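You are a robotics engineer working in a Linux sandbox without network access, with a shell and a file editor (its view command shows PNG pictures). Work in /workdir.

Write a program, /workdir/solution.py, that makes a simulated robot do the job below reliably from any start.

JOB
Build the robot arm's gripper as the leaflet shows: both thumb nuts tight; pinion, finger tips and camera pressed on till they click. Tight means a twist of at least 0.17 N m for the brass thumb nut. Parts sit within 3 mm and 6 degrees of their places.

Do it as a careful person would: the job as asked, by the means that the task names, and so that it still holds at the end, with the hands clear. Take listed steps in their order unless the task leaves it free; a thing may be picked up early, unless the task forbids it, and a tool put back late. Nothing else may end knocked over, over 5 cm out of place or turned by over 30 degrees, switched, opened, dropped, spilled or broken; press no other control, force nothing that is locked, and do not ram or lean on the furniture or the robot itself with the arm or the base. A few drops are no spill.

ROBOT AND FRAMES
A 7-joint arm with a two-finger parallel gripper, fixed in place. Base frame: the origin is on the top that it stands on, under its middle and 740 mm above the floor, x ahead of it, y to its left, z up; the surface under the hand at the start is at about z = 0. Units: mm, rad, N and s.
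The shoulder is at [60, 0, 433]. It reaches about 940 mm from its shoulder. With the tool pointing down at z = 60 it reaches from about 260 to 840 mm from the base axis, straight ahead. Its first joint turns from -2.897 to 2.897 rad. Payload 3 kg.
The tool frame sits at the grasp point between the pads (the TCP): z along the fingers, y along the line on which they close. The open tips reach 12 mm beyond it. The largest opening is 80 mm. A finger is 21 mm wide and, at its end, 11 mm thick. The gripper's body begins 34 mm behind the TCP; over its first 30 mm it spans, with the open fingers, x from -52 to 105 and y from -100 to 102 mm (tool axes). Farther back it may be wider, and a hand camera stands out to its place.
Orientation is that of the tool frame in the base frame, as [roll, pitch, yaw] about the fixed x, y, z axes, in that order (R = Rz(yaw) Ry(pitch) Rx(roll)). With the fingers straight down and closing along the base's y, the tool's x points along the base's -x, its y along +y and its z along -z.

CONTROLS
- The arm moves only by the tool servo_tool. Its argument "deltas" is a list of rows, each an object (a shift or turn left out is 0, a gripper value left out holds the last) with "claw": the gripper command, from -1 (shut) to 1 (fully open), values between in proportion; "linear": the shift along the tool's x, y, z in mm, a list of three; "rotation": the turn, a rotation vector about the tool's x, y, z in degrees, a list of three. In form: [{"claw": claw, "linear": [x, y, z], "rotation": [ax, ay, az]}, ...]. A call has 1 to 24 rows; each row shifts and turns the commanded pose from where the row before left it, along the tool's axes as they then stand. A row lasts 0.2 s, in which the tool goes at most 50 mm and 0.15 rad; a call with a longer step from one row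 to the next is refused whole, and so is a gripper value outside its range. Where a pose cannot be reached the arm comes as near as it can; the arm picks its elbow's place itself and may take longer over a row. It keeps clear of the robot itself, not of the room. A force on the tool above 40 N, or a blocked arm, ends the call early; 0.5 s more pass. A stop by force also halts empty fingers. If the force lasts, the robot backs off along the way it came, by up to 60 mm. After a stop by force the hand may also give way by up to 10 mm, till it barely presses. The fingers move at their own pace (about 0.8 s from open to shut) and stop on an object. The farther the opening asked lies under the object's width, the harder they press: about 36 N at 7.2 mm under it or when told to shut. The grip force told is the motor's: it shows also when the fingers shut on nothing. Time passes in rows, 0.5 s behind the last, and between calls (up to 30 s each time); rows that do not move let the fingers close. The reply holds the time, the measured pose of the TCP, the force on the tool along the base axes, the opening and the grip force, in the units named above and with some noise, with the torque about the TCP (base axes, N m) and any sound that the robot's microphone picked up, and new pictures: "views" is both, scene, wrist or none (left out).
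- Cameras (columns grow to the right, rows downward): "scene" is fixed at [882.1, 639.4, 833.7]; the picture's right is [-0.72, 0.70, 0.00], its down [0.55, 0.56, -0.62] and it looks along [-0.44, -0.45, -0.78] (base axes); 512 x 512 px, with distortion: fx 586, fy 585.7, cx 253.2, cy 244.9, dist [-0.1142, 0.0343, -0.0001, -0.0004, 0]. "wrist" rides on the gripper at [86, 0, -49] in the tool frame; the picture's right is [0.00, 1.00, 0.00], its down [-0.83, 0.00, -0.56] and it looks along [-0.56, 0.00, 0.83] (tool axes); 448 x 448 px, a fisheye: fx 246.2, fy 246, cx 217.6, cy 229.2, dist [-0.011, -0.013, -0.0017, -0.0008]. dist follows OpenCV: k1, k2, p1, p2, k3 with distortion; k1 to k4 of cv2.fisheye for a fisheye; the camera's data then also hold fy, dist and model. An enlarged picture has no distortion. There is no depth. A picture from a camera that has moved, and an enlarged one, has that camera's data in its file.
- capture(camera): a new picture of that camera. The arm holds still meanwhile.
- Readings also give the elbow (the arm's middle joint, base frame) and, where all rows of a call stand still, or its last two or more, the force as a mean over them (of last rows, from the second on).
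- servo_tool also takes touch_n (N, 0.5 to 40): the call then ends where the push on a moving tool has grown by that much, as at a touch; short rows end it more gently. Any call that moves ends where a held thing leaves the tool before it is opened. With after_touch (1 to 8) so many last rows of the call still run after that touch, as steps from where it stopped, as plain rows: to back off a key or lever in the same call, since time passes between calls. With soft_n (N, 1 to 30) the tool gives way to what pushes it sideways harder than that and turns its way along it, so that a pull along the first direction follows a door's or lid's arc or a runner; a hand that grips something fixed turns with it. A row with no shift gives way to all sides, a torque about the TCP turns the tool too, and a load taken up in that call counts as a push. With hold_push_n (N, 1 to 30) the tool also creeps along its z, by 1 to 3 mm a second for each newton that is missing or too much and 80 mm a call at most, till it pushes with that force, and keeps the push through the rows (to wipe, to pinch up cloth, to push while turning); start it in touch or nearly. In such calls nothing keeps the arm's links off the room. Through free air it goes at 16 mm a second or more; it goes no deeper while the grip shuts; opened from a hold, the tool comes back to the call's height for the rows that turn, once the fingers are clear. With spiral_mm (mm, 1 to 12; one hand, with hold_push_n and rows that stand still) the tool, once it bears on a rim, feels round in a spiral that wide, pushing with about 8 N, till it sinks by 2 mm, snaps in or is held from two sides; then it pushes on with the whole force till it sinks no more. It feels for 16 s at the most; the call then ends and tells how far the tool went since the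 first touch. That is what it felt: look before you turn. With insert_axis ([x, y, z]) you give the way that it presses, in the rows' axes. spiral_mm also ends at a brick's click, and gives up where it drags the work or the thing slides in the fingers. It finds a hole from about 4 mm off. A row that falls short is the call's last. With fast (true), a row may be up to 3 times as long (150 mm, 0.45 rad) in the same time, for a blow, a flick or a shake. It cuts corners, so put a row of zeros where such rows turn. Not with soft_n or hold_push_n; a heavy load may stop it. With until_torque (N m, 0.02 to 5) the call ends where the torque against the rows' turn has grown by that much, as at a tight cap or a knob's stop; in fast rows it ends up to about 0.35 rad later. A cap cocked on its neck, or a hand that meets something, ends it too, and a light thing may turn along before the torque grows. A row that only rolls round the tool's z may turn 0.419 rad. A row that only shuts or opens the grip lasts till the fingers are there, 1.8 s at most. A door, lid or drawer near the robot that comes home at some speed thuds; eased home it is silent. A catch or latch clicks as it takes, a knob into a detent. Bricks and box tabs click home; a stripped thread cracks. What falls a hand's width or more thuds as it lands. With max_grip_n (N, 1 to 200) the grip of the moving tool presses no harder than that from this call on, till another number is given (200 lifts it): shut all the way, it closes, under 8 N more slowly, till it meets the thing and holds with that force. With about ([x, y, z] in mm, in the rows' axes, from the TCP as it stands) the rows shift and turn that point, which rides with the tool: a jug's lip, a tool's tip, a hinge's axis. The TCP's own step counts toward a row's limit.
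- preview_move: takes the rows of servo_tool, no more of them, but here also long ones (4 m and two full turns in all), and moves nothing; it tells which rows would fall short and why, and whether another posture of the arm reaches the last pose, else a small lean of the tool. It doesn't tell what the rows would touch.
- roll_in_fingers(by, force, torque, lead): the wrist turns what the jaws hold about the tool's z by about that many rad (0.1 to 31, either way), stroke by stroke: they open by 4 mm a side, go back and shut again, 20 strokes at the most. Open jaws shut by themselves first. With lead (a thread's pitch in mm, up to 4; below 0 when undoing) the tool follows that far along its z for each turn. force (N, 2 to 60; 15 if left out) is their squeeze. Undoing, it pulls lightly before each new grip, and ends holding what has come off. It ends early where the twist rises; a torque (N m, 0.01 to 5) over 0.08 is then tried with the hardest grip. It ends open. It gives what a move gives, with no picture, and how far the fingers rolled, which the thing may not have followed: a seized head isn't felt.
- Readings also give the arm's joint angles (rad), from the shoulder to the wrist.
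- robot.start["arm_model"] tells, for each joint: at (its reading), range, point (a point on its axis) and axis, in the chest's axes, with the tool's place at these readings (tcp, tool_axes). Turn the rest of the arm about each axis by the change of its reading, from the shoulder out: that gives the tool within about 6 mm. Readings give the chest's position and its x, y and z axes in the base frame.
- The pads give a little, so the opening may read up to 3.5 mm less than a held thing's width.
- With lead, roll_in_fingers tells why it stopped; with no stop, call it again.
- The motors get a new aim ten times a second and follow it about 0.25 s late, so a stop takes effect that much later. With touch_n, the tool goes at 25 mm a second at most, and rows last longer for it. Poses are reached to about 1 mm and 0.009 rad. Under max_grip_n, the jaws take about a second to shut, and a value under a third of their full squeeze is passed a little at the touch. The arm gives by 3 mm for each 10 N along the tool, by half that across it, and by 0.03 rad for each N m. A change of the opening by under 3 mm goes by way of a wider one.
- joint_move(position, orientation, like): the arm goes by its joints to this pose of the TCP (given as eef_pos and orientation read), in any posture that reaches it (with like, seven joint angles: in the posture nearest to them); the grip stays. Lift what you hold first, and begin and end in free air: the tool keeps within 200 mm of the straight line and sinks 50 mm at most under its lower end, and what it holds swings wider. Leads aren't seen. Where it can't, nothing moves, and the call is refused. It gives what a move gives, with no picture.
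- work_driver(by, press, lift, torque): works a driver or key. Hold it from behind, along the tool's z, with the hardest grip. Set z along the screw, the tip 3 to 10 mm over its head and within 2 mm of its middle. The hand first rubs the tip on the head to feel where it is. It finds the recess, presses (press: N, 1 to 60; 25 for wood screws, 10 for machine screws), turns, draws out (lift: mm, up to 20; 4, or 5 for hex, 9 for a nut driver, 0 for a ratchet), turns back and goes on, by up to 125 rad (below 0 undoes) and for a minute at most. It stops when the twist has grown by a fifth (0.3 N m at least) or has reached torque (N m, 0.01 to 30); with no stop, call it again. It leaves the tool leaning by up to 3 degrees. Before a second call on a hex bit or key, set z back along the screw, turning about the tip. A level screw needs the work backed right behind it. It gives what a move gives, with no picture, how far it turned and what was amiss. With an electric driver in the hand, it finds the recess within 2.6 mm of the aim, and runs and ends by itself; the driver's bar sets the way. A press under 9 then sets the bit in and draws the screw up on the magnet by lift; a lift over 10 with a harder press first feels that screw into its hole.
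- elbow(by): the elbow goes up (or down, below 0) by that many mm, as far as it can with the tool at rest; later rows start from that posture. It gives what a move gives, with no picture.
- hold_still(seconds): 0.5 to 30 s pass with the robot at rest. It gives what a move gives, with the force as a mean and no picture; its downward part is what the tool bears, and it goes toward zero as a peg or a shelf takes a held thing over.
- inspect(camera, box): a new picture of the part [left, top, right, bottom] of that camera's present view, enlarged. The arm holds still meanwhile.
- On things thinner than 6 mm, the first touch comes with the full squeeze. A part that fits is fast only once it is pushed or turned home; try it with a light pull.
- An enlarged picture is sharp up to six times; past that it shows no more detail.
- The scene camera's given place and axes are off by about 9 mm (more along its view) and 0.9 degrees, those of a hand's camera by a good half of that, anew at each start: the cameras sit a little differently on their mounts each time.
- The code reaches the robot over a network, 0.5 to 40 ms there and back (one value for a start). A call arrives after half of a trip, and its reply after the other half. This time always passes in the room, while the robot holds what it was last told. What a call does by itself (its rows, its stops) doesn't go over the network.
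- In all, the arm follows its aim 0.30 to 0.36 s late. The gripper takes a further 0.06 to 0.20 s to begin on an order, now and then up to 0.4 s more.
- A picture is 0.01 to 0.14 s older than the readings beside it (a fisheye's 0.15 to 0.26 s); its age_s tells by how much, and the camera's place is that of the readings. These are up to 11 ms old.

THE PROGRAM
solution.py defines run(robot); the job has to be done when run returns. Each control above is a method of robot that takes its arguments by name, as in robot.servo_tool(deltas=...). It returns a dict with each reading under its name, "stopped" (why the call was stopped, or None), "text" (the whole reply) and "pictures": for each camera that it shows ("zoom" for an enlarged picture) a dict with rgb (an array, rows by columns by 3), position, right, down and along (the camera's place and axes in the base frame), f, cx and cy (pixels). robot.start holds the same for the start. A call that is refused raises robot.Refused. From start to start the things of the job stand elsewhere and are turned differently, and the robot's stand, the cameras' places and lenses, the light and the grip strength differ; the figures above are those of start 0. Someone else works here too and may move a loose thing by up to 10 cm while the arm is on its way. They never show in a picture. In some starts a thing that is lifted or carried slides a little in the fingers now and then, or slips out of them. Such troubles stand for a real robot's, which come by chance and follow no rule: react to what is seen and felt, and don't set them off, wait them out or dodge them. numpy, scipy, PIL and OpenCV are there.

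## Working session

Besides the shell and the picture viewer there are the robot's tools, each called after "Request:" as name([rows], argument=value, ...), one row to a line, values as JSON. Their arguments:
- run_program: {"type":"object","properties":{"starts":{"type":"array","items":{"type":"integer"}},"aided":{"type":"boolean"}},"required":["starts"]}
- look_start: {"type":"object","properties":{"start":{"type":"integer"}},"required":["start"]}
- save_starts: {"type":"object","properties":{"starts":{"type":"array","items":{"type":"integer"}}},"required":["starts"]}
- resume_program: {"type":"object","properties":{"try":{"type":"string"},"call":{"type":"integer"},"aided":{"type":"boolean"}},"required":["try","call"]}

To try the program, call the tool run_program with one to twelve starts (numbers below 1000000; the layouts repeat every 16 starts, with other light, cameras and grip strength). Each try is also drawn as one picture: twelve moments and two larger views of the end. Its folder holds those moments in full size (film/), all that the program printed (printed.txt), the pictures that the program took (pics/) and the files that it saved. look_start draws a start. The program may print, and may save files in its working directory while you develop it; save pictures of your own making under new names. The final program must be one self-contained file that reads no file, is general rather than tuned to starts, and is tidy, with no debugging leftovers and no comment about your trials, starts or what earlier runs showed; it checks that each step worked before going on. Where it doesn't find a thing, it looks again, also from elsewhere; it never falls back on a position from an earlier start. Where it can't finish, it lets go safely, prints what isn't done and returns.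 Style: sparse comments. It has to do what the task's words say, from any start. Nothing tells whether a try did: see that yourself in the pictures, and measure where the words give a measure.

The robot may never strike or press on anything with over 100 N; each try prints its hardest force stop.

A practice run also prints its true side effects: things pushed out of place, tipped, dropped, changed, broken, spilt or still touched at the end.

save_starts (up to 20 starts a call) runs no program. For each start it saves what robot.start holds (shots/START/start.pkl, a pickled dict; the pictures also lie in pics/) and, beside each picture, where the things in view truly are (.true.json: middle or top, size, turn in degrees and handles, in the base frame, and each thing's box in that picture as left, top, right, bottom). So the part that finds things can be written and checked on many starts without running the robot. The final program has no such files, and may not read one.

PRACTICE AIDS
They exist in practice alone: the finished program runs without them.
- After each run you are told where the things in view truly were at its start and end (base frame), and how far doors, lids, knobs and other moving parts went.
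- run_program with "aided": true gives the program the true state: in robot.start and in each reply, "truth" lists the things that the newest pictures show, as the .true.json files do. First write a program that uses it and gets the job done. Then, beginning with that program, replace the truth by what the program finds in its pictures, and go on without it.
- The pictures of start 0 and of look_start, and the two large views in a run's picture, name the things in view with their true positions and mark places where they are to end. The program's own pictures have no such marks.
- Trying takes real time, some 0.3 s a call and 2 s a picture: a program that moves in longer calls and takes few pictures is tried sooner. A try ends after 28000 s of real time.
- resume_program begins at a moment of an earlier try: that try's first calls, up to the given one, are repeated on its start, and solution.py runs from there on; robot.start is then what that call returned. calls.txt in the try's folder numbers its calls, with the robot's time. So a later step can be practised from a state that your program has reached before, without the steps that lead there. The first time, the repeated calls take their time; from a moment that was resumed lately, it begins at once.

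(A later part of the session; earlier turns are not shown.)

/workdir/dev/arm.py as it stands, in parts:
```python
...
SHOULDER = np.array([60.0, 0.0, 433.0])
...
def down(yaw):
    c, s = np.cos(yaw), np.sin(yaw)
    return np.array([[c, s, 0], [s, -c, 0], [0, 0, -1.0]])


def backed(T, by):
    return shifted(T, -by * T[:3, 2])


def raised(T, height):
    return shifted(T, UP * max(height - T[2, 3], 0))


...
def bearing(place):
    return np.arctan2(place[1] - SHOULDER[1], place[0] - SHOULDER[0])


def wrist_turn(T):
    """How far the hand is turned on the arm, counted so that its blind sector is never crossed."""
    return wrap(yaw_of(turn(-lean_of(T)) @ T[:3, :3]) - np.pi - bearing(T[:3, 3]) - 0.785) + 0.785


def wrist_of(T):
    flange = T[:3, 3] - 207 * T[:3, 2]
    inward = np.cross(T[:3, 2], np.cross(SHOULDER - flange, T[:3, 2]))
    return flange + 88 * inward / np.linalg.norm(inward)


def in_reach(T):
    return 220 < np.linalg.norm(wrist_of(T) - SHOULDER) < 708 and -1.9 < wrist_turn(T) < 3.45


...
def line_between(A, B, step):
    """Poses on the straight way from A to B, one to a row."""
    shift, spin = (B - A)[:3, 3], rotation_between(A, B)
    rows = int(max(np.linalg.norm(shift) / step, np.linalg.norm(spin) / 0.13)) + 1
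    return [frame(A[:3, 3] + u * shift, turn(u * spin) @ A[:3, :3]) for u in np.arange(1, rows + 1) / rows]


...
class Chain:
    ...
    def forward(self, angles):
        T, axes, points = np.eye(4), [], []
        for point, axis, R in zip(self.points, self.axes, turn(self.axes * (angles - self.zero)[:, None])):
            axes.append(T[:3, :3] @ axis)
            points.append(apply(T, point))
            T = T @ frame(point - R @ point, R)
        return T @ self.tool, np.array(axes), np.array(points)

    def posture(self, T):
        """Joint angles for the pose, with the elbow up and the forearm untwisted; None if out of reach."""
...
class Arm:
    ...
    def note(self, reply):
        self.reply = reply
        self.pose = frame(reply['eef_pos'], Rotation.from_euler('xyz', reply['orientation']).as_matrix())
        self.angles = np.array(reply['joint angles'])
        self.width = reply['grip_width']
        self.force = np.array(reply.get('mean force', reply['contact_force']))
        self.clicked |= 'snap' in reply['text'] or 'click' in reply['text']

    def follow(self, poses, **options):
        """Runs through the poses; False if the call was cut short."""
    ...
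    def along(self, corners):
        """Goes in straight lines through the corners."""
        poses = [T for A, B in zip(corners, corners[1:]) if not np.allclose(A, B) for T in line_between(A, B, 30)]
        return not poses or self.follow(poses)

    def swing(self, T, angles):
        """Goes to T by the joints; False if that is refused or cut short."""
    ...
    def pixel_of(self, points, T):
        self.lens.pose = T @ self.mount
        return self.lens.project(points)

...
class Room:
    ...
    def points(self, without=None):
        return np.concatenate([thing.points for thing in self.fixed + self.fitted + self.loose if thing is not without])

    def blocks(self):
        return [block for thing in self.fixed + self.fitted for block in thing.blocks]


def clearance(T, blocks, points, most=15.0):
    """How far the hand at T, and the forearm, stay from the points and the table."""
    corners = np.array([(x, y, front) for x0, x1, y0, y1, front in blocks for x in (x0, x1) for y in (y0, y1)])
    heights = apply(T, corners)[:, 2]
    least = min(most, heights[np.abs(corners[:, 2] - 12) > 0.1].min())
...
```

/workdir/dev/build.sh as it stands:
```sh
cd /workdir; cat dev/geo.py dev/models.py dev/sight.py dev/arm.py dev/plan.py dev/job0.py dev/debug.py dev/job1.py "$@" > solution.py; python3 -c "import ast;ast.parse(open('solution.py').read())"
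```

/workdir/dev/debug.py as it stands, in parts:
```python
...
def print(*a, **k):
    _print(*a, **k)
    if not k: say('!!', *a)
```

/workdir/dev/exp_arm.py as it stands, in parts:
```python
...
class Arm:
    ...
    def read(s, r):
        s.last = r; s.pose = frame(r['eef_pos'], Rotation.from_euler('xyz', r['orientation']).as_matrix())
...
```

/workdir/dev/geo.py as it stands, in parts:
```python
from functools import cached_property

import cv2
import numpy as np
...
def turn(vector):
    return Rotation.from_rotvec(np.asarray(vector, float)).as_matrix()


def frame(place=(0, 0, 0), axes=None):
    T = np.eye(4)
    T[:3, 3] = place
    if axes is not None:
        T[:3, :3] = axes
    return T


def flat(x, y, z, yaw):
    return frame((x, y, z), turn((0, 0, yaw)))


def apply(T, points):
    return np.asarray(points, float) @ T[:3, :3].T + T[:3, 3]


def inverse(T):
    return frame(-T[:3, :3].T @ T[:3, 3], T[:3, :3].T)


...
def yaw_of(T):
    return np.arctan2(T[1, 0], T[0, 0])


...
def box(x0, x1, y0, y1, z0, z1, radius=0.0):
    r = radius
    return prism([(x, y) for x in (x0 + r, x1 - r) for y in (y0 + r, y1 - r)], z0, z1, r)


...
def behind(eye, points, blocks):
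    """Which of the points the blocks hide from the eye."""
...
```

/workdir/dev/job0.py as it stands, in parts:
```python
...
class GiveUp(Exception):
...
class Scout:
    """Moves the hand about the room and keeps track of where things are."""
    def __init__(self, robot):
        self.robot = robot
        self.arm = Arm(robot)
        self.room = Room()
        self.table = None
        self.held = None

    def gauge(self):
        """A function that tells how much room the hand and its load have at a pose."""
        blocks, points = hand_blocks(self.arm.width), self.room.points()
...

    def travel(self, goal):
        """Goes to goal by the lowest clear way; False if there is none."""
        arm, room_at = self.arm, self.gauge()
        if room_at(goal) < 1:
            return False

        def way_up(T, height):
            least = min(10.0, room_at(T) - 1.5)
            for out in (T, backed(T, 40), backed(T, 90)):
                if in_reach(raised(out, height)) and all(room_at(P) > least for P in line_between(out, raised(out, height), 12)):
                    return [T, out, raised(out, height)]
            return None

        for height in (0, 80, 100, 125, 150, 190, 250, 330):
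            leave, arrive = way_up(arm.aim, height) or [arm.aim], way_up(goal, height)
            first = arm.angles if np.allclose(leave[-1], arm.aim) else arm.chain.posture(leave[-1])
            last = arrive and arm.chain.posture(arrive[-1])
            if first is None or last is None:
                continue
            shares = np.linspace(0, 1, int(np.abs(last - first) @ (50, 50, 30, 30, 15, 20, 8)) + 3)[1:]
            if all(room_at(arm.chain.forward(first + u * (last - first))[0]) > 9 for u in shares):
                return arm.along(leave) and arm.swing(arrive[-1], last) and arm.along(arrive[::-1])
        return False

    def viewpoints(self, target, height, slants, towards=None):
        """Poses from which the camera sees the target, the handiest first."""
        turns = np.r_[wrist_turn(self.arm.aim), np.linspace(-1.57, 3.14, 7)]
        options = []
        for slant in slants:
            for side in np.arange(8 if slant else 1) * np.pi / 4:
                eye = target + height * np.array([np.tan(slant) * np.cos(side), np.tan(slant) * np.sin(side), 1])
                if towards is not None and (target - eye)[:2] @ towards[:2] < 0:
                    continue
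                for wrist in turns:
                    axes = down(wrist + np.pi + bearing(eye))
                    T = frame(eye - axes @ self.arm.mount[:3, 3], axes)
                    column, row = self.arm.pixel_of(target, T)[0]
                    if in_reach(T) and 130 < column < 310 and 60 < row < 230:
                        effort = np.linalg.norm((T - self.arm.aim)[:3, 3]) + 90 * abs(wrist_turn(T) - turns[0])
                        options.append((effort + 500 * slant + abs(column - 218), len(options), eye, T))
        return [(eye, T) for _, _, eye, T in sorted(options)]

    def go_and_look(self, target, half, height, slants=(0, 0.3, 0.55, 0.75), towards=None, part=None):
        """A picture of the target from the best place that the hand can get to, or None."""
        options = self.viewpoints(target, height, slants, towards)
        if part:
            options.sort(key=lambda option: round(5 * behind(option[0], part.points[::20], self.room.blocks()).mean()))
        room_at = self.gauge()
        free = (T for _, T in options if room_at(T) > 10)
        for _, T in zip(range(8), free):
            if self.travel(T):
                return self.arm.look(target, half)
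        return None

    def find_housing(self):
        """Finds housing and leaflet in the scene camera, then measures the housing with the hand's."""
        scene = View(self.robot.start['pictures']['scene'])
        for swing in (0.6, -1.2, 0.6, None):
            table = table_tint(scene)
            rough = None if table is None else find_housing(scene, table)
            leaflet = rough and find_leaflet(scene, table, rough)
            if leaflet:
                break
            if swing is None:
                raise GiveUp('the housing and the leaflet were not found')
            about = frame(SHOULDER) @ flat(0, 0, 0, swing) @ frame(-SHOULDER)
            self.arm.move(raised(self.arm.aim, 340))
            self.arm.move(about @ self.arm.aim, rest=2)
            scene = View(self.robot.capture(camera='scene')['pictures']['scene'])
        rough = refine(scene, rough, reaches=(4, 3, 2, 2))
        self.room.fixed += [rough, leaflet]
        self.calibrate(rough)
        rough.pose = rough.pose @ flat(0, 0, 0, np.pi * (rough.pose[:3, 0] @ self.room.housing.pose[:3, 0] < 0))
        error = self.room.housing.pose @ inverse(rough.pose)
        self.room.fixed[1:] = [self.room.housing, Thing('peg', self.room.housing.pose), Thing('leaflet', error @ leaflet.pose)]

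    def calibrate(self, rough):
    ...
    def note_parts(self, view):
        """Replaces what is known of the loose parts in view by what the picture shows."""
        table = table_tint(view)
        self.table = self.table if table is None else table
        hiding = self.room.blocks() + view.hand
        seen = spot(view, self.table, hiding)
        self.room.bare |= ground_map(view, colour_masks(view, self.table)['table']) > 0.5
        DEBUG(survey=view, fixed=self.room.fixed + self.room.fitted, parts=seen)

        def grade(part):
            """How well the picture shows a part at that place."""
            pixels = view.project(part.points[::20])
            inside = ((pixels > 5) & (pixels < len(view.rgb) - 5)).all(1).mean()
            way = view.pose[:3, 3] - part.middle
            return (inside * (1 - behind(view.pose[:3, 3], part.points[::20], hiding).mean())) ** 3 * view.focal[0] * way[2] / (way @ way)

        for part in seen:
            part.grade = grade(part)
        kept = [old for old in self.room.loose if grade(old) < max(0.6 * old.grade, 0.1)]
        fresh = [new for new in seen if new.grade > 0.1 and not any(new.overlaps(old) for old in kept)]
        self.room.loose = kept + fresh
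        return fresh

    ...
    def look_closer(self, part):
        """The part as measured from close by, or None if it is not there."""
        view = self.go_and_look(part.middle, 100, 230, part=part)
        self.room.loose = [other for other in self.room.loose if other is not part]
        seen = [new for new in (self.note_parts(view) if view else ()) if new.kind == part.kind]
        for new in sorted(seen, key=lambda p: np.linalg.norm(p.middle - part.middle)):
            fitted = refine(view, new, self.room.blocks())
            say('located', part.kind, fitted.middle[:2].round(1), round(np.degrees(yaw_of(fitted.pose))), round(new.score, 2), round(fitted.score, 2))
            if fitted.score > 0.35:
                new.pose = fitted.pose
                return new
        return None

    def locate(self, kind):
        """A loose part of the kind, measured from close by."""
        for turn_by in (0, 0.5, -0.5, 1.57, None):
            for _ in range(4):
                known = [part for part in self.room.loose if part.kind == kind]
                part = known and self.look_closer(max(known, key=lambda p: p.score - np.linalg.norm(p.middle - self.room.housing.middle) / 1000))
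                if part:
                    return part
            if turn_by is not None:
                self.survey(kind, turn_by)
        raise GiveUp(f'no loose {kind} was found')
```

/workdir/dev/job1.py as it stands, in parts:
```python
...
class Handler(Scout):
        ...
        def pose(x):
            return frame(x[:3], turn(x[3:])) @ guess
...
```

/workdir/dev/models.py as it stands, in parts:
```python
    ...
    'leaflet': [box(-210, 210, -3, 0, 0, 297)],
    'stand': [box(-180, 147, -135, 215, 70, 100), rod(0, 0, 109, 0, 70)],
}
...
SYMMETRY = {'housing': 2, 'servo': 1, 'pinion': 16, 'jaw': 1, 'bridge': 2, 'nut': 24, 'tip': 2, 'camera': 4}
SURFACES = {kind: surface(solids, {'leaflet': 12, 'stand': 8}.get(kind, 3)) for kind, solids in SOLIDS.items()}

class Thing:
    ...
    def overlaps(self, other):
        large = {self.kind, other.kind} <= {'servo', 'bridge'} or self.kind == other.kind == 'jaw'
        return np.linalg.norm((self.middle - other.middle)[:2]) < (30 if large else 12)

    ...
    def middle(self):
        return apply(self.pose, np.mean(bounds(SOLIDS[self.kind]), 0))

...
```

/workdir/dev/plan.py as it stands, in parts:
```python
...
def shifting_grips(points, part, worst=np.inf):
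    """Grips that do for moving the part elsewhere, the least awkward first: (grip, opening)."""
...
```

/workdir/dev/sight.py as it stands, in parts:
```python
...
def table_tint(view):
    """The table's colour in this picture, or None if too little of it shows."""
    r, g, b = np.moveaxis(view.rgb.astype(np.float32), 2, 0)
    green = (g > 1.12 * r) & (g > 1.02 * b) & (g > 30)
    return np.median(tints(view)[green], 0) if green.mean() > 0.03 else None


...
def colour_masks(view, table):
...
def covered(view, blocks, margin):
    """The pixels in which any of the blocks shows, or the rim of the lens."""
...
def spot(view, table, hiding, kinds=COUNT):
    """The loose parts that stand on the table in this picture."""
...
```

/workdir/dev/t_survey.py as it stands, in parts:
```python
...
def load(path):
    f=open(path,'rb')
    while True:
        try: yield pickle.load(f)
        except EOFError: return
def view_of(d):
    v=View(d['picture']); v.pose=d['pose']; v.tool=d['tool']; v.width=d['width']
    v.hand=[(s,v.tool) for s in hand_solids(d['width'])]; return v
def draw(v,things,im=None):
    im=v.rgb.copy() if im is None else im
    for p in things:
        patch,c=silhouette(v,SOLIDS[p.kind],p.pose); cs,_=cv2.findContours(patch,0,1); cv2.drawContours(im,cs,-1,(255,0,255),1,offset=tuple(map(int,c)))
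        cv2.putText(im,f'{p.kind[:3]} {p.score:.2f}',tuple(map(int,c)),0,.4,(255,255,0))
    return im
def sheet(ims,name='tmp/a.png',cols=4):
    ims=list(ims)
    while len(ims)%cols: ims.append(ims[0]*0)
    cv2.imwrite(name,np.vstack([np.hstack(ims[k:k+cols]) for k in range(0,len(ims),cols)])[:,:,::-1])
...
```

View /workdir/tmp/m.png

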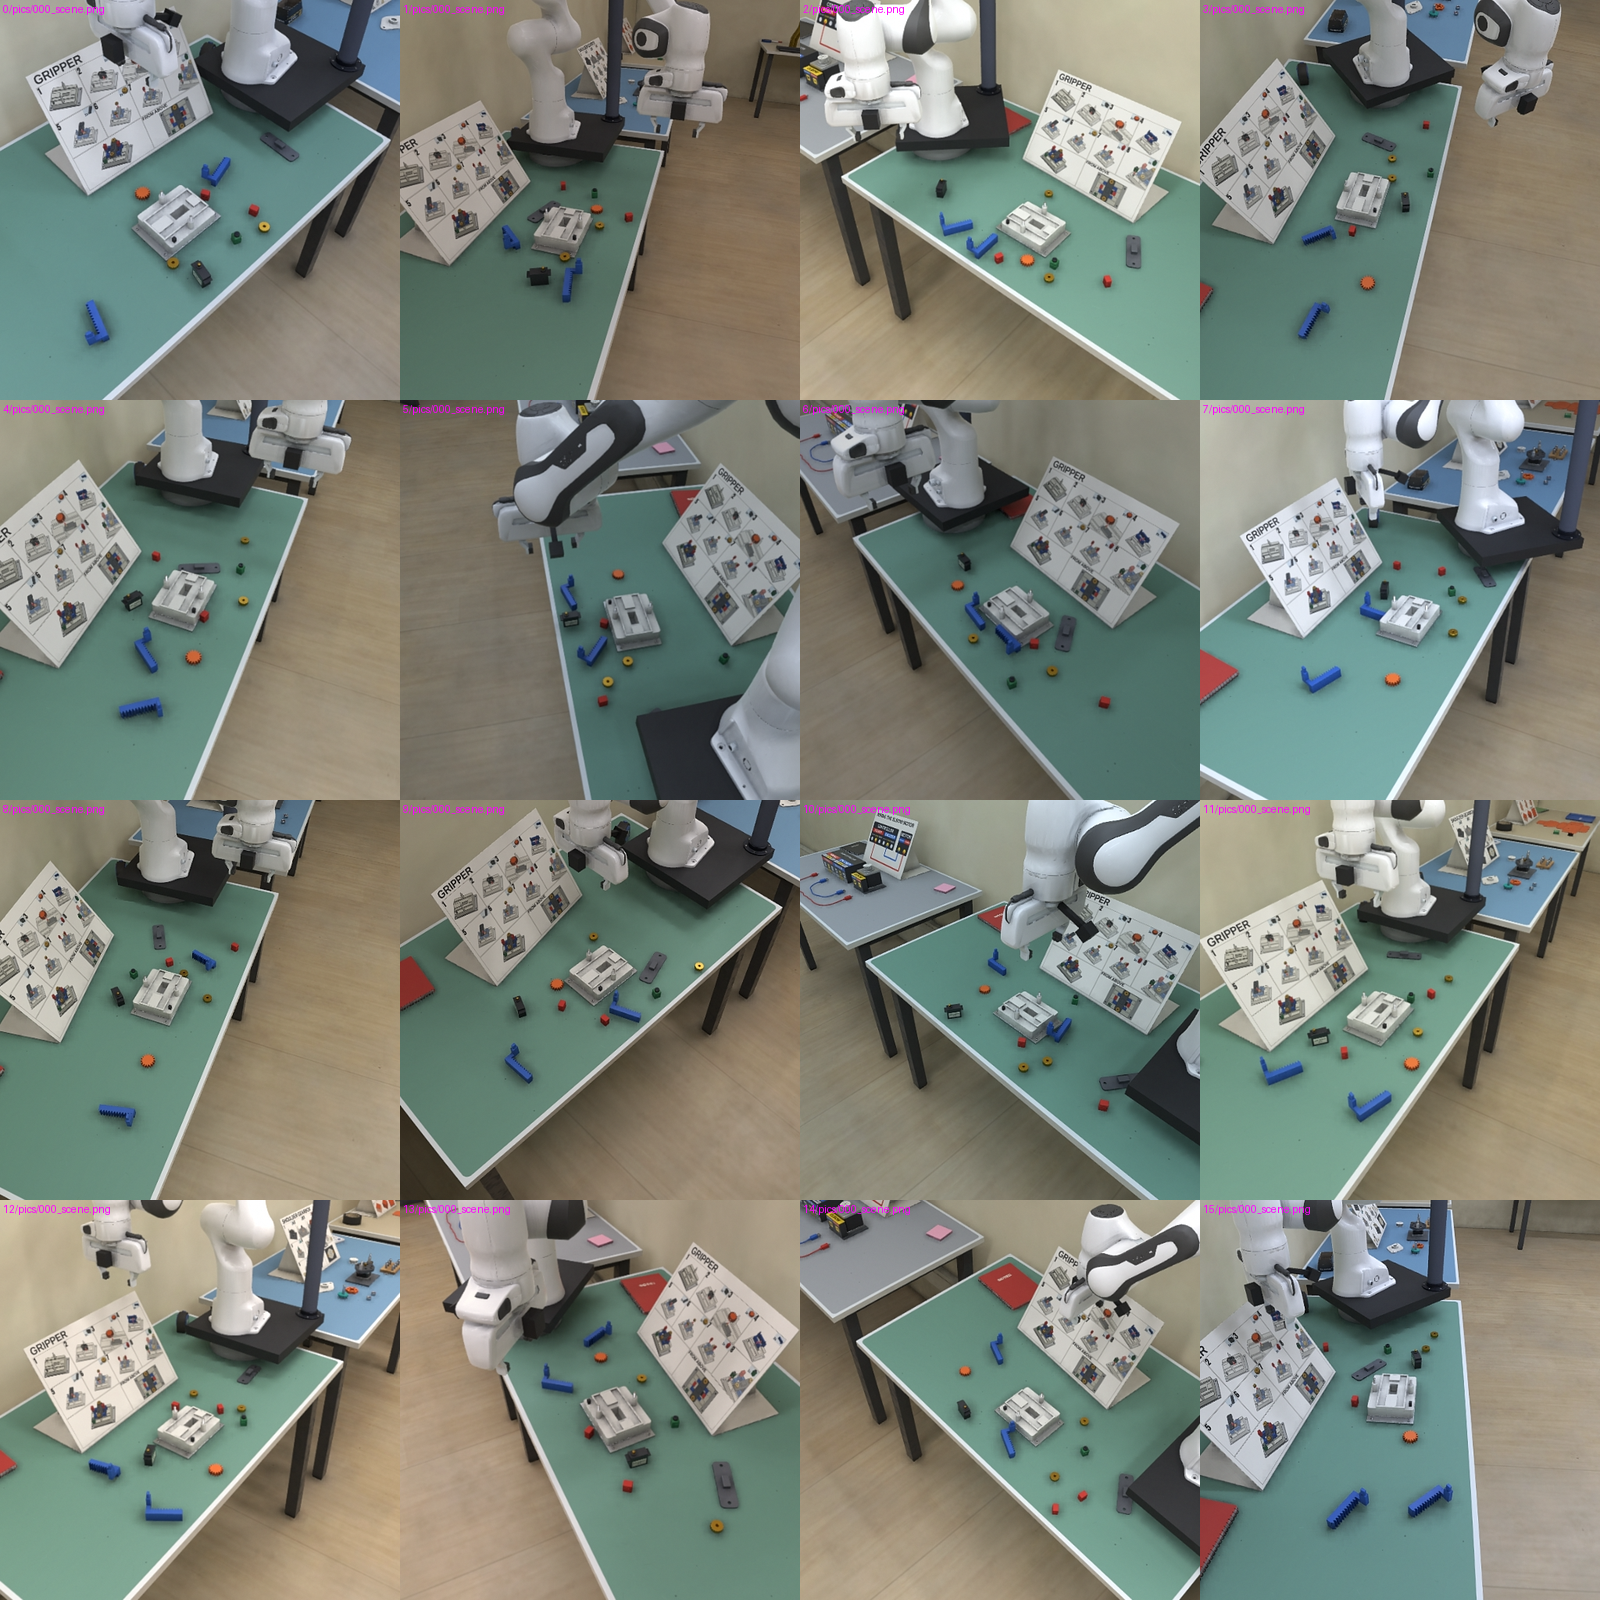

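```bash
cd /workdir; python3 - <<'E'
import pickle, numpy as np
exec(''.join(open(f'dev/{n}.py').read() for n in ('geo','models')))
L=pickle.load(open('dev/layouts.pkl','rb'))
for i,l in L.items():
    Hi=inverse(l['H'])
    P=np.array([apply(Hi,Thing(k,T).middle)[:2] for k,T in l['parts']])
    print(i,'leaf',(Hi@l['L'])[:2,3].round(),round(np.degrees(yaw_of(Hi@l['L']))),'robot',Hi[:2,3].round(),'x',P[:,0].min().round(),P[:,0].max().round(),'y',P[:,1].min().round(),P[:,1].max().round(), 'bridge',[Thing(k,T).middle[:2].round().tolist()+[round(np.degrees(yaw_of(T)))] for k,T in l['parts'] if k=='bridge'])
E
```

```text
0 leaf [-117. -203.] 0 robot [-500. -191.] x -355.0 282.0 y -117.0 146.0 bridge [[145.0, 198.0, -3]]
1 leaf [ -53. -210.] 0 robot [-446. -189.] x -211.0 183.0 y -128.0 155.0 bridge [[372.0, 101.0, 71]]
2 leaf [  18. -219.] -3 robot [ 498. -141.] x -251.0 299.0 y -147.0 139.0 bridge [[548.0, 506.0, 74]]
3 leaf [ -18. -177.] -3 robot [-498.  -91.] x -339.0 369.0 y -74.0 165.0 bridge [[237.0, -139.0, 120]]
4 leaf [  88. -180.] 0 robot [-501. -191.] x -284.0 317.0 y -137.0 139.0 bridge [[374.0, 180.0, -155]]
5 leaf [  83. -202.] 9 robot [-449. -141.] x -305.0 179.0 y -194.0 156.0 bridge [[144.0, 135.0, -63]]
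6 leaf [  28. -167.] 0 robot [ 502. -143.] x -309.0 249.0 y -68.0 134.0 bridge [[618.0, -75.0, 34]]
7 leaf [ -23. -210.] 0 robot [-498.   61.] x -302.0 286.0 y -159.0 123.0 bridge [[108.0, 169.0, -6]]
8 leaf [  22. -223.] 9 robot [-497. -190.] x -254.0 363.0 y -111.0 134.0 bridge [[275.0, 79.0, 118]]
9 leaf [  28. -217.] 12 robot [-500. -140.] x -213.0 330.0 y -114.0 170.0 bridge [[375.0, 219.0, -73]]
10 leaf [ -64. -207.] -3 robot [-498. -142.] x -322.0 235.0 y -159.0 143.0 bridge [[183.0, 137.0, -37]]
11 leaf [  10. -162.] 0 robot [-500. -190.] x -315.0 267.0 y -108.0 150.0 bridge [[185.0, 82.0, -156]]
12 leaf [  11. -185.] 0 robot [-501. -141.] x -348.0 258.0 y -99.0 137.0 bridge [[153.0, 122.0, -85]]
13 leaf [  78. -187.] -6 robot [496.  63.] x -339.0 290.0 y -121.0 82.0 bridge [[668.0, -409.0, 19]]
14 leaf [  72. -204.] -6 robot [-500. -191.] x -342.0 253.0 y -107.0 156.0 bridge [[158.0, 179.0, -145]]
15 leaf [ 101. -210.] -9 robot [-500. -140.] x -325.0 345.0 y -231.0 106.0 bridge [[221.0, 303.0, -83]]
```

```bash
cd /workdir; cat dev/t_survey.py; python3 - <<'E'
import pickle, numpy as np
exec(''.join(open(f'dev/{n}.py').read() for n in ('geo','models')))
L=pickle.load(open('dev/layouts.pkl','rb'))
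for i,l in L.items():
    s=pickle.load(open(f'shots/{i}/start.pkl','rb'))
    print(i, apply(inverse(l['H']), s['eef_pos']).round(), np.round(s['orientation'][2]-yaw_of(l['H']),2))
f=open('runs/024_start7/log.pkl','rb')
n=0
while 1:
    try: d=pickle.load(f)
    except EOFError: break
    if 'survey' in d:
        print(n,d['survey']['pose'][:3,3].round(),[(k[:3],*Thing(k,T).middle[:2].round(),round(s,2)) for k,T,s in d['parts'] if k=='bridge']); n+=1
E
```

```text
import sys,json,pickle,time
exec(''.join(open(f'dev/{n}.py').read() for n in ('geo','models','sight','arm')))
np.set_printoptions(precision=1,suppress=True,linewidth=200)
def load(path):
    f=open(path,'rb')
    while True:
        try: yield pickle.load(f)
        except EOFError: return
def view_of(d):
    v=View(d['picture']); v.pose=d['pose']; v.tool=d['tool']; v.width=d['width']
    v.hand=[(s,v.tool) for s in hand_solids(d['width'])]; return v
def draw(v,things,im=None):
    im=v.rgb.copy() if im is None else im
    for p in things:
        patch,c=silhouette(v,SOLIDS[p.kind],p.pose); cs,_=cv2.findContours(patch,0,1); cv2.drawContours(im,cs,-1,(255,0,255),1,offset=tuple(map(int,c)))
        cv2.putText(im,f'{p.kind[:3]} {p.score:.2f}',tuple(map(int,c)),0,.4,(255,255,0))
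    return im
def sheet(ims,name='tmp/a.png',cols=4):
    ims=list(ims)
    while len(ims)%cols: ims.append(ims[0]*0)
    cv2.imwrite(name,np.vstack([np.hstack(ims[k:k+cols]) for k in range(0,len(ims),cols)])[:,:,::-1])
if __name__=='__main__':
    ims=[]
    for d in load(sys.argv[1]):
        if 'survey' in d:
            v=view_of(d['survey']); fixed=[Thing(*t) for t in d['fixed']]; tb=table_tint(v)
            hid=[b for t in fixed for b in t.blocks]+v.hand
            parts=spot(v,tb,hid); ims.append(draw(v,parts))
            m=colour_masks(v,tb); im=np.zeros_like(v.rgb)
            for k,c in dict(table=(0,70,50),white=(255,255,255),bridge=(150,150,150),servo=(90,60,90),jaw=(0,0,255),tip=(255,0,0),pinion=(255,128,0),nut=(255,255,0),camera=(0,255,0)).items(): im[m[k]]=c
            im[covered(v,hid,3)]//=2; ims.append(im)
    sheet(ims[:12],cols=4)
0 [ -19. -122.  344.] 3.14
1 [-143.  251.  272.] 3.14
2 [238. 268. 344.] -0.79
3 [-133.  331.  281.] -2.36
4 [-193.  183.  294.] 3.14
5 [  5. 187. 300.] -3.14
6 [192. 184. 340.] -6.28
7 [ -56. -145.  284.] -3.93
8 [-254.  155.  285.] -3.14
9 [-21. -57. 312.] 3.14
10 [-114.  107.  355.] -3.14
11 [-30. -70. 317.] 3.14
12 [ -40. -246.  377.] -3.14
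13 [-28. 212. 309.] -5.5
14 [ -16. -173.  315.] -3.14
15 [  49. -236.  272.] -3.93
0 [642. 433. 290.] [('bri', np.float64(107.0), np.float64(168.0), 0.47)]
1 [397. 311. 289.] [('bri', np.float64(107.0), np.float64(168.0), 0.75), ('bri', np.float64(328.0), np.float64(-329.0), 0.56)]
2 [303. 127. 289.] [('bri', np.float64(106.0), np.float64(167.0), 0.48)]
3 [423. 163. 253.] []
4 [506. 504. 236.] []
5 [470. 245. 259.] []
6 [659. 449. 259.] []
7 [599. 376. 258.] []
8 [ 329. -328.  238.] [('bri', np.float64(320.0), np.float64(-303.0), 0.47)]
9 [ 320. -303.  238.] [('bri', np.float64(320.0), np.float64(-309.0), 0.44)]
10 [ 319. -309.  238.] [('bri', np.float64(323.0), np.float64(-308.0), 0.45)]
11 [402. 496. 289.] []
12 [396. 311. 290.] []
13 [302. 127. 289.] [('bri', np.float64(107.0), np.float64(168.0), 0.45)]
14 [ 322. -309.  238.] [('bri', np.float64(331.0), np.float64(-280.0), 0.38)]
15 [ 331. -280.  238.] [('bri', np.float64(329.0), np.float64(-286.0), 0.41)]
16 [ 329. -286.  238.] [('bri', np.float64(329.0), np.float64(-284.0), 0.39)]
17 [532. 496. 289.] []
18 [397. 312. 289.] [('bri', np.float64(108.0), np.float64(166.0), 0.69)]
19 [ 331. -285.  236.] [('bri', np.float64(328.0), np.float64(-285.0), 0.39)]
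20 [ 328. -285.  238.] [('bri', np.float64(329.0), np.float64(-285.0), 0.38)]
21 [ 329. -285.  238.] [('bri', np.float64(329.0), np.float64(-285.0), 0.4)]
22 [646. 295. 291.] []
23 [396. 311. 289.] []
24 [210. 175. 290.] []
25 [ 329. -283.  237.] [('bri', np.float64(330.0), np.float64(-284.0), 0.38)]
26 [ 330. -284.  238.] [('bri', np.float64(329.0), np.float64(-285.0), 0.41)]
27 [ 329. -285.  238.] [('bri', np.float64(328.0), np.float64(-286.0), 0.4)]
28 [ 328. -286.  238.] [('bri', np.float64(329.0), np.float64(-284.0), 0.38)]
29 [275. 432. 290.] [('bri', np.float64(109.0), np.float64(169.0), 0.6)]
30 [ 329. -284.  236.] [('bri', np.float64(329.0), np.float64(-284.0), 0.4)]
31 [ 329. -284.  238.] [('bri', np.float64(330.0), np.float64(-287.0), 0.4)]
32 [ 329. -287.  238.] [('bri', np.float64(330.0), np.float64(-283.0), 0.37)]
```

```bash
cd /workdir; cat > dev/t_pick.py <<'E'
# python3 dev/t_pick.py log.pkl i j k : survey views by number
exec(open('dev/t_survey.py').read().split("if __name__")[0])
S=[d for d in load(sys.argv[1]) if 'survey' in d]
ims=[]
for n in map(int,sys.argv[2:]):
    d=S[n]; v=view_of(d['survey']); fixed=[Thing(*t) for t in d['fixed']]; tb=table_tint(v)
    hid=[b for t in fixed for b in t.blocks]+v.hand
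    parts=spot(v,tb,hid); ims.append(draw(v,parts))
    m=colour_masks(v,tb); im=np.zeros_like(v.rgb)
    for k,c in dict(table=(0,70,50),white=(255,255,255),bridge=(150,150,150),jaw=(0,0,255),tip=(255,0,0),pinion=(255,128,0),nut=(255,255,0),camera=(0,255,0)).items(): im[m[k]]=c
    im[covered(v,hid,3)]//=2; ims.append(im)
sheet(ims,cols=4)
E
python3 dev/t_pick.py runs/024_start7/log.pkl 1 2 24 29 && echo ok
```

```text
ok
```

View /workdir/tmp/a.png

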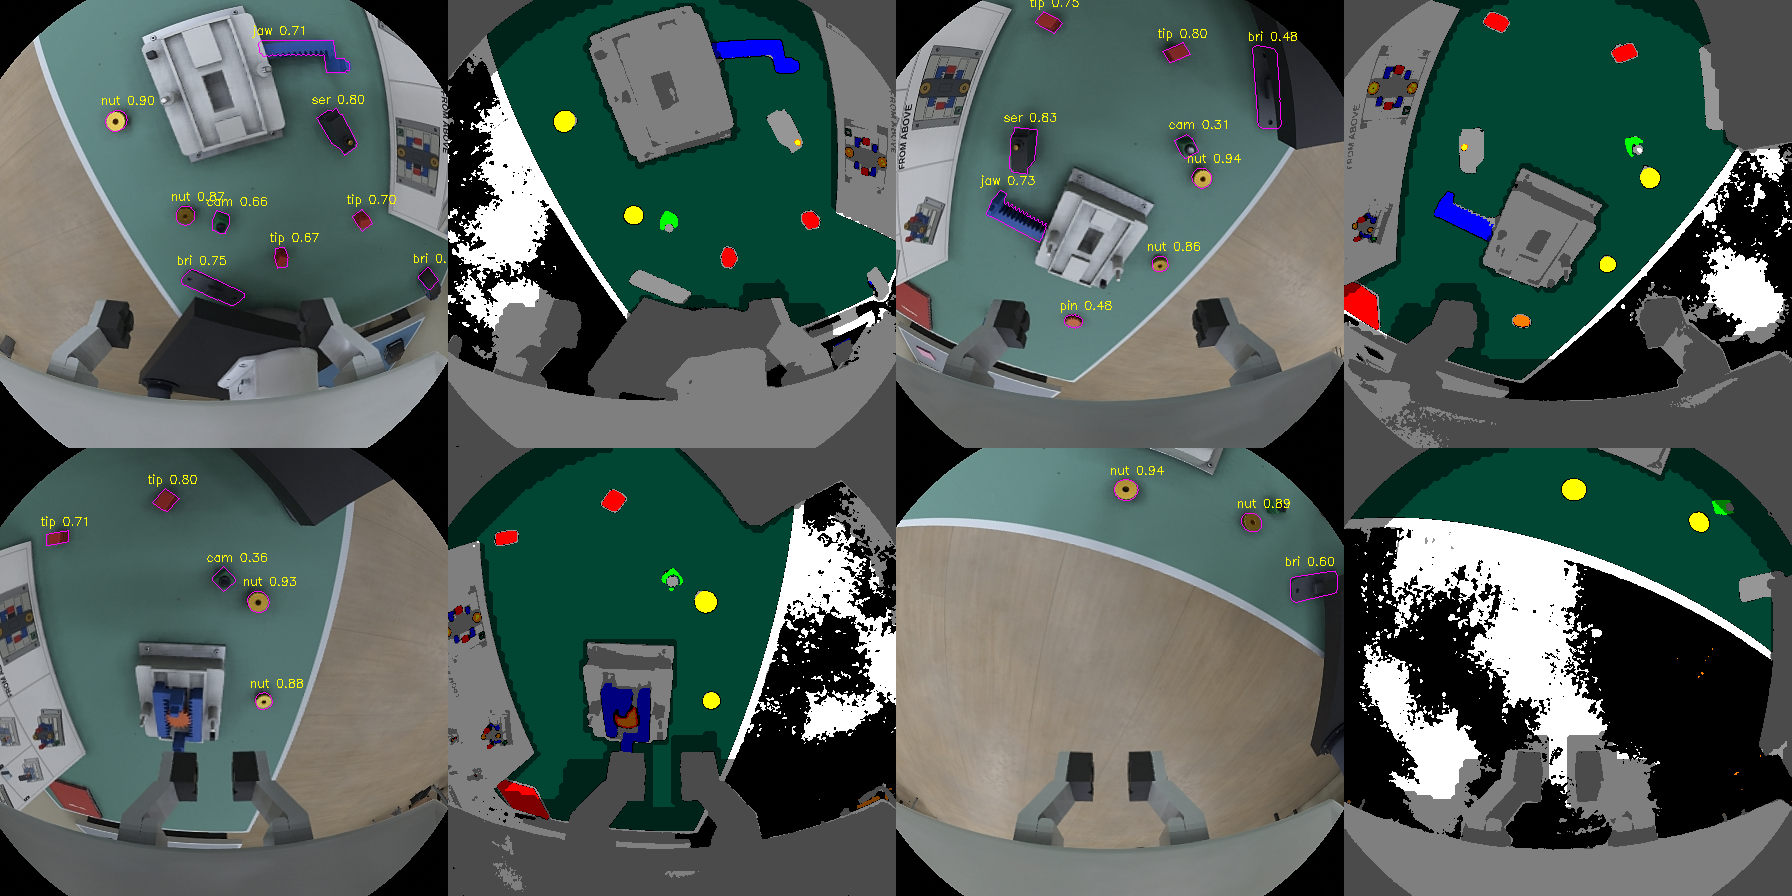

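```bash
cd /workdir; cat > dev/t_view.py <<'E'
import sys,pickle,time
exec(''.join(open(f'dev/{n}.py').read() for n in ('geo','models','sight','arm','plan','job0')))
np.set_printoptions(precision=2,suppress=True,linewidth=200)
class R: pass
n=int(sys.argv[1]); r=R(); r.start=pickle.load(open(f'shots/{n}/start.pkl','rb'))
l=pickle.load(open('dev/layouts.pkl','rb'))[n]
s=Scout(r); s.room.housing=Thing('housing',l['H']); s.room.fixed+=[s.room.housing,Thing('leaflet',l['L'])]
s.room.loose=[Thing(k,T) for k,T in l['parts']]
print(s.arm.chain.limits)
p=[p for p in s.room.loose if p.kind==sys.argv[2]][0]
o=s.viewpoints(p.middle,230,(0,.3,.55,.75))
o.sort(key=lambda option: round(5 * behind(option[0], p.points[::20], s.room.blocks()).mean()))
g=s.gauge()
for eye,T in o[:25]:
    print(eye.round(),T[:3,3].round(),round(behind(eye,p.points[::20],s.room.blocks()).mean(),2),round(g(T)),round(np.linalg.norm(wrist_of(T)-SHOULDER)),s.arm.chain.posture(T))
for gr,op in shifting_grips(s.room.points(without=p),p)[:5]:
    T=p.pose@gr.pose; print(gr.x,gr.y,gr.yaw,gr.lean,gr.off,gr.skew,T[:3,3],T[:3,2],s.arm.chain.posture(T))
E
python3 dev/t_view.py 7 bridge; sed -n 172,180p runs/024_start7/spy.txt | sed 's/{.*}//' | cut -c1-300
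```

```text
[[-2.86 -1.73 -2.86  0.1  -2.86 -0.58 -3.65]
 [ 2.86  1.73  2.86  3.04  2.86  3.12  2.08]]
0 48 4.71238898038469 0.78 -7 -0.15 [116.02 228.28  16.72] [-0.18 -0.68 -0.71] [1.32 0.72 0.   2.51 0.01 0.69 0.  ]
0 48 4.71238898038469 0.78 -4 -0.15 [115.27 225.37  16.72] [-0.18 -0.68 -0.71] [1.32 0.72 0.   2.52 0.01 0.68 0.  ]
0 48 4.71238898038469 0.78 0 0 [113.53 221.63  16.72] [-0.07 -0.7  -0.71] [ 1.42  0.72 -0.04  2.53 -0.05  0.67 -0.03]
0 48 4.71238898038469 0.78 -7 0.15 [112.48 228.65  16.72] [ 0.03 -0.7  -0.71] [ 1.53  0.72 -0.08  2.52 -0.11  0.67 -0.06]
0 42 4.71238898038469 0.88 0 0 [112.95 216.14  16.54] [-0.08 -0.77 -0.64] [ 1.43  0.76 -0.04  2.47 -0.05  0.79 -0.03]
172 inspect  rows=0 | 1.93 times; it has an f, cx and cy of its own
173 servo_tool  rows=7 | time: 235.5 | eef_pos: [369.2, 285.4, 331.7] | orientation: [3.142, 0.0, 2.354] | contact_force: [-0.3, 0.9, -0.3] | moment: [0.04, -0.01, 0.01] | grip_width: 16.0 | grasp_force: 0.2 | joint angles: [0.778, -0.232, -0.033, 2.611, -0.01, 0.763, 1.539] | joints allow a turn ab
174 joint_move  rows=0 | time: 239.3 | eef_pos: [256.9, -386.0, 330.2] | orientation: [-3.14, 0.003, 0.688] | contact_force: [0.5, 0.4, -0.1] | moment: [0.03, -0.01, 0.01] | grip_width: 16.0 | grasp_force: 0.0 | joint angles: [-1.07, -0.19, -0.03, 2.573, -0.014, 0.761, 1.365]
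175 servo_tool  rows=5 | time: 241.0 | eef_pos: [257.5, -385.4, 181.6] | orientation: [3.14, -0.002, 0.689] | contact_force: [-0.2, 0.0, 0.6] | moment: [0.02, 0.01, -0.03] | grip_width: 16.0 | grasp_force: 0.0 | joint angles: [-1.054, 0.202, -0.038, 2.616, 0.028, 0.325, 1.335] | joints allow a turn 
176 hold_still  rows=0 | time: 242.0 | eef_pos: [257.3, -385.4, 181.5] | orientation: [3.14, -0.002, 0.687] | contact_force: [0.4, 0.0, -0.1] | mean force: [0.0, -0.22, -0.08] | moment: [0.0, -0.04, 0.01] | grip_width: 16.0 | grasp_force: 0.1 | joint angles: [-1.056, 0.201, -0.037, 2.616, 0.028, 0.3
177 inspect  rows=0 | 1.22 times; it has an f, cx and cy of its own
178 joint_move  rows=0 | time: 244.3 | eef_pos: [249.8, -361.3, 181.7] | orientation: [3.138, -0.002, 0.711] | contact_force: [-0.5, -0.2, -0.6] | moment: [-0.01, 0.0, -0.02] | grip_width: 16.0 | grasp_force: 0.0 | joint angles: [-1.045, 0.155, -0.037, 2.695, 0.026, 0.288, 1.325]
179 hold_still  rows=0 | time: 245.3 | eef_pos: [249.6, -361.8, 182.0] | orientation: [3.138, -0.002, 0.711] | contact_force: [-0.5, -0.6, -0.1] | mean force: [0.12, 0.25, 0.39] | moment: [0.01, -0.03, -0.01] | grip_width: 16.0 | grasp_force: 0.1 | joint angles: [-1.045, 0.154, -0.037, 2.695, 0.026,
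180 inspect  rows=0 | 1.21 times; it has an f, cx and cy of its own
```

```bash
cd /workdir; python3 - <<'E'
import re
p='dev/job0.py'; s=open(p).read()
a=s.index("    def travel(self, goal):"); b=s.index("    def go_and_look(")
s=s[:a]+'''    def travel(self, goal):
        """Goes to goal by the lowest clear way; False if there is none."""
        arm, room_at = self.arm, self.gauge()
        if room_at(goal) < 1:
            return False

        def way_up(T, height):
            least = min(10.0, room_at(T) - 1.5)
            for out in (T, backed(T, 40), backed(T, 90)):
                if in_reach(raised(out, height)) and all(room_at(P) > least for P in line_between(out, raised(out, height), 12)):
                    return [T, out, raised(out, height)]
            return None

        near = np.linalg.norm((goal - arm.aim)[:2, 3]) < 40
        for height in (0 if near else 110, 130, 160, 200, 260, 330, 85):
            leave, arrive = way_up(arm.aim, height) or [arm.aim], way_up(goal, height)
            first = arm.angles if np.allclose(leave[-1], arm.aim) else arm.chain.posture(leave[-1])
            last = arrive and arm.chain.posture(arrive[-1])
            if first is None or last is None:
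                continue
            shares = np.linspace(0, 1, int(np.abs(last - first) @ (50, 50, 30, 30, 15, 20, 8)) + 3)[1:]
            if all(room_at(arm.chain.forward(first + u * (last - first))[0]) > 9 for u in shares):
                reached = arm.along(leave) and arm.swing(arrive[-1], last) and arm.along(arrive[::-1])
                if arm.bumped:
                    raise GiveUp('the hand met something on its way')
                return reached
        return False

    def viewpoints(self, target, height, slants, towards=None):
        """Poses from which the camera sees the target, the handiest first."""
        turns = np.r_[wrist_turn(self.arm.aim), np.linspace(-1.57, 3.14, 7)]
        options = []
        for slant in slants:
            for side in np.arange(8 if slant else 1) * np.pi / 4:
                eye = target + height * np.array([np.tan(slant) * np.cos(side), np.tan(slant) * np.sin(side), 1])
                if towards is not None and (target - eye)[:2] @ towards[:2] < 0:
                    continue
                for wrist, lean in product(turns, (0, -0.45) if slant > 0.6 else (0,)):
                    axes = down(wrist + np.pi + bearing(eye)) @ turn((0, lean, 0))
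                    T = frame(eye - axes @ self.arm.mount[:3, 3], axes)
                    column, row = self.arm.pixel_of(target, T)[0]
                    if 130 < column < 310 and 60 < row < 230 and in_reach(T):
                        effort = np.linalg.norm((T - self.arm.aim)[:3, 3]) + 90 * abs(wrist_turn(T) - turns[0])
                        options.append((effort + 500 * slant + abs(column - 218), len(options), eye, T))
        return [(eye, T) for _, _, eye, T in sorted(options)]

'''+s[b:]
s=s.replace("slants=(0, 0.3, 0.55, 0.75), towards=None","slants=(0, 0.3, 0.55, 0.75, 0.9), towards=None")
s=s.replace("""        self.room.fixed[1:] = [self.room.housing, Thing('peg', self.room.housing.pose), Thing('leaflet', error @ leaflet.pose)]
""","""        housing, leaflet = self.room.housing, Thing('leaflet', error @ leaflet.pose)
        back = apply(inverse(housing.pose), leaflet.pose[:3, 3])[1]
        wall = Thing('wall', housing.pose @ flat(0, back, 0, np.pi * (back > 0)))
        self.room.fixed[1:] = [housing, Thing('peg', housing.pose), leaflet, wall]
""")
s=s.replace("""        fresh = [new for new in seen if new.grade > 0.1 and not any(new.overlaps(old) for old in kept)]
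""","""        fresh = [new for new in seen if new.grade > 0.1 and self.room.holds(new) and not any(new.overlaps(old) for old in kept)]
""")
s=s.replace("""            if fitted.score > 0.35:
                new.pose = fitted.pose
                return new
        return None
""","""            if fitted.score > 0.5:
                new.pose = fitted.pose
                return new
        self.doubted.append(part)
        return None

    def promise(self, part):
        doubts = sum(part.kind == other.kind and part.overlaps(other) for other in self.doubted)
        return part.score - np.linalg.norm(part.middle - self.room.housing.middle) / 1000 - 0.5 * doubts
""")
s=s.replace("""                known = [part for part in self.room.loose if part.kind == kind]
                part = known and self.look_closer(max(known, key=lambda p: p.score - np.linalg.norm(p.middle - self.room.housing.middle) / 1000))
""","""                known = [part for part in self.room.loose if part.kind == kind and self.promise(part) > -1]
                part = known and self.look_closer(max(known, key=self.promise))
""")
s=s.replace("""        self.held = None

    def gauge""","""        self.held = None
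        self.doubted = []

    def gauge""")
open(p,'w').write(s)
p='dev/geo.py'; s=open(p).read()
s=s.replace("from functools import cached_property\n","from functools import cached_property\nfrom itertools import product\n")
open(p,'w').write(s)
p='dev/models.py'; s=open(p).read()
s=s.replace("""    'stand': [""","""    'wall': [box(-900, 900, -262, -260, 0, 600)],
    'stand': [""").replace("{'leaflet': 12, 'stand': 8}","{'leaflet': 12, 'wall': 35, 'stand': 8}")
open(p,'w').write(s)
p='dev/arm.py'; s=open(p).read()
s=s.replace("""        self.clicked |= 'snap' in reply['text'] or 'click' in reply['text']
""","""        self.clicked |= 'snap' in reply['text'] or 'click' in reply['text']
        self.bumped = 'passed its limit' in (reply.get('stopped') or '')
""")
s=s.replace("""    def blocks(self):
        return [block for thing in self.fixed + self.fitted for block in thing.blocks]
""","""    def blocks(self):
        return [block for thing in self.fixed + self.fitted if thing.kind != 'wall' for block in thing.blocks]

    def holds(self, part):
        \"\"\"Whether the part lies within the work space round the housing.\"\"\"
        wall = self.fixed[-1]
        return np.linalg.norm(part.middle - self.housing.middle) < 560 and apply(inverse(wall.pose), part.middle)[1] > -150
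""")
open(p,'w').write(s)
E
python3 dev/t_view.py 7 bridge | head -12; python3 dev/t_view.py 5 bridge | head; sh dev/build.sh
```

```text
[[-2.86 -1.73 -2.86  0.1  -2.86 -0.58 -3.65]
 [ 2.86  1.73  2.86  3.04  2.86  3.12  2.08]]
[322. 169. 238.] [226. 190. 232.] 0.0 15 223 [ 0.47 -0.31  0.24  2.98  0.58  0.85 -2.71]
[260. 321. 238.] [208. 237. 232.] 0.25 15 291 [ 1.01 -0.14  0.    2.8   0.    0.93 -3.14]
[108. 383. 238.] [ 96. 286. 232.] 0.36 15 300 [ 1.45 -0.12  0.    2.77  0.    0.94 -3.14]
[-44. 321. 238.] [-13. 227. 232.] 0.56 15 251 [ 1.88 -0.26  0.    2.92  0.    0.93 -3.14]
0 48 4.71238898038469 0.78 -7 -0.15 [116.02 228.28  16.72] [-0.18 -0.68 -0.71] [1.32 0.72 0.   2.51 0.01 0.69 0.  ]
0 48 4.71238898038469 0.78 -4 -0.15 [115.27 225.37  16.72] [-0.18 -0.68 -0.71] [1.32 0.72 0.   2.52 0.01 0.68 0.  ]
0 48 4.71238898038469 0.78 0 0 [113.53 221.63  16.72] [-0.07 -0.7  -0.71] [ 1.42  0.72 -0.04  2.53 -0.05  0.67 -0.03]
0 48 4.71238898038469 0.78 -7 0.15 [112.48 228.65  16.72] [ 0.03 -0.7  -0.71] [ 1.53  0.72 -0.08  2.52 -0.11  0.67 -0.06]
0 42 4.71238898038469 0.88 0 0 [112.95 216.14  16.54] [-0.08 -0.77 -0.64] [ 1.43  0.76 -0.04  2.47 -0.05  0.79 -0.03]
[[-2.86 -1.73 -2.86  0.1  -2.86 -0.58 -3.65]
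 [ 2.86  1.73  2.86  3.04  2.86  3.12  2.08]]
[358. 135. 238.] [266. 171. 232.] 0.02 15 238 [ 0.31 -0.26  0.24  2.93  0.56  0.84 -2.7 ]
[296. 287. 238.] [232. 211. 232.] 0.03 15 284 [ 0.88 -0.16  0.    2.82  0.    0.94 -3.14]
[358. 135. 238.] [268.  95. 232.] 0.02 15 240 [ 0.43 -0.29  0.    2.95  0.    0.93 -3.14]
[144. 349. 238.] [120. 253. 232.] 0.59 15 272 [ 1.34 -0.19  0.    2.85  0.    0.93 -3.14]
0 32 4.71238898038469 0.78 0 0 [176.9  151.76  16.72] [-0.63 -0.32 -0.71] [0.61 0.72 0.13 2.65 0.19 0.55 0.06]
0 42 4.71238898038469 0.78 0 0 [185.81 156.3   16.72] [-0.63 -0.32 -0.71] [0.6  0.72 0.12 2.62 0.18 0.58 0.06]
0 32 4.71238898038469 0.78 -4 0 [180.46 153.58  16.72] [-0.63 -0.32 -0.71] [0.6  0.72 0.12 2.64 0.19 0.56 0.06]
0 32 4.71238898038469 0.78 4 0 [173.33 149.95  16.72] [-0.63 -0.32 -0.71] [0.6  0.72 0.13 2.66 0.19 0.54 0.06]
```

Request:
run_program(starts=[7,2], aided=true)

```text
start 7: the program ran to its end; ended at 470 s after 300 calls; force stops 0; side effects: none; picture: runs/025_start7/film.png
truly, at the start (base frame, mm): black gripper servo middle [422.0, 164.0, 23.0], turned 65.0 degrees; blue toothed jaw middle [470.0, 246.0, 29.0], turned -49.0 degrees; blue toothed jaw middle [659.0, 449.0, 29.0], turned 25.0 degrees; grey bridge plate middle [108.0, 169.0, 8.0], turned -6.0 degrees; orange pinion middle [505.0, 504.0, 6.0], turned 14.0 degrees; red finger tip middle [225.0, 111.0, 12.0], turned -78.0 degrees; red finger tip middle [343.0, 32.0, 12.0], turned -142.0 degrees; brass thumb nut middle [227.0, 270.0, 7.0], turned -46.0 degrees; brass thumb nut middle [310.0, 397.0, 7.0], turned -28.0 degrees; green camera middle [240.0, 223.0, 14.0], turned 86.0 degrees; leaflet middle [594.0, 68.0, 133.0], turned -135.0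 degrees
truly, at the end (base frame, mm): black gripper servo middle [388.0, 304.0, 30.0], turned -136.0 degrees; blue toothed jaw middle [402.0, 301.0, 63.0], turned -135.0 degrees; blue toothed jaw middle [390.0, 322.0, 63.0], turned 45.0 degrees; grey bridge plate middle [98.0, 165.0, 8.0], turned 4.0 degrees; orange pinion middle [396.0, 311.0, 52.0], turned 0.0 degrees; red finger tip middle [225.0, 111.0, 12.0], turned -78.0 degrees; red finger tip middle [343.0, 32.0, 12.0], turned -142.0 degrees; brass thumb nut middle [227.0, 270.0, 7.0], turned -46.0 degrees; brass thumb nut middle [310.0, 397.0, 7.0], turned -28.0 degrees; green camera middle [240.0, 223.0, 14.0], turned 86.0 degrees; leaflet middle [594.0, 68.0, 133.0], turned -135.0 degrees
bridge plate: the fingers did not close on the bridge
bridge plate: the fingers did not close on the bridge
bridge plate: the fingers did not close on the bridge
bridge plate: the fingers did not close on the bridge
NOT DONE no loose bridge was found
finished 4 469.7

start 2: the program ran to its end; ended at 87 s after 58 calls; force stops 0; side effects: gr servo is still touched; picture: runs/025_start2/film.png
truly, at the start (base frame, mm): black gripper servo middle [275.0, 6.0, 23.0], turned -16.0 degrees; blue toothed jaw middle [424.0, 48.0, 29.0], turned -73.0 degrees; blue toothed jaw middle [501.0, 116.0, 29.0], turned -42.0 degrees; grey bridge plate middle [548.0, 506.0, 8.0], turned 74.0 degrees; orange pinion middle [561.0, 226.0, 6.0], turned 172.0 degrees; red finger tip middle [552.0, 155.0, 12.0], turned 26.0 degrees; red finger tip middle [649.0, 411.0, 12.0], turned 97.0 degrees; brass thumb nut middle [625.0, 272.0, 7.0], turned -178.0 degrees; brass thumb nut middle [310.0, 318.0,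 7.0], turned -21.0 degrees; green camera middle [581.0, 291.0, 14.0], turned -131.0 degrees
truly, at the end (base frame, mm): black gripper servo middle [277.0, 8.0, 248.0], turned -15.0 degrees; blue toothed jaw middle [424.0, 48.0, 29.0], turned -73.0 degrees; blue toothed jaw middle [501.0, 116.0, 29.0], turned -42.0 degrees; grey bridge plate middle [548.0, 506.0, 8.0], turned 74.0 degrees; orange pinion middle [561.0, 226.0, 6.0], turned 172.0 degrees; red finger tip middle [552.0, 155.0, 12.0], turned 26.0 degrees; red finger tip middle [649.0, 411.0, 12.0], turned 97.0 degrees; brass thumb nut middle [625.0, 272.0, 7.0], turned -178.0 degrees; brass thumb nut middle [310.0, 318.0, 7.0], turned -21.0 degrees; green camera middle [581.0, 291.0, 14.0], turned -131.0 degrees
NOT DONE there is no place to set the servo down
finished 0 87.1
```

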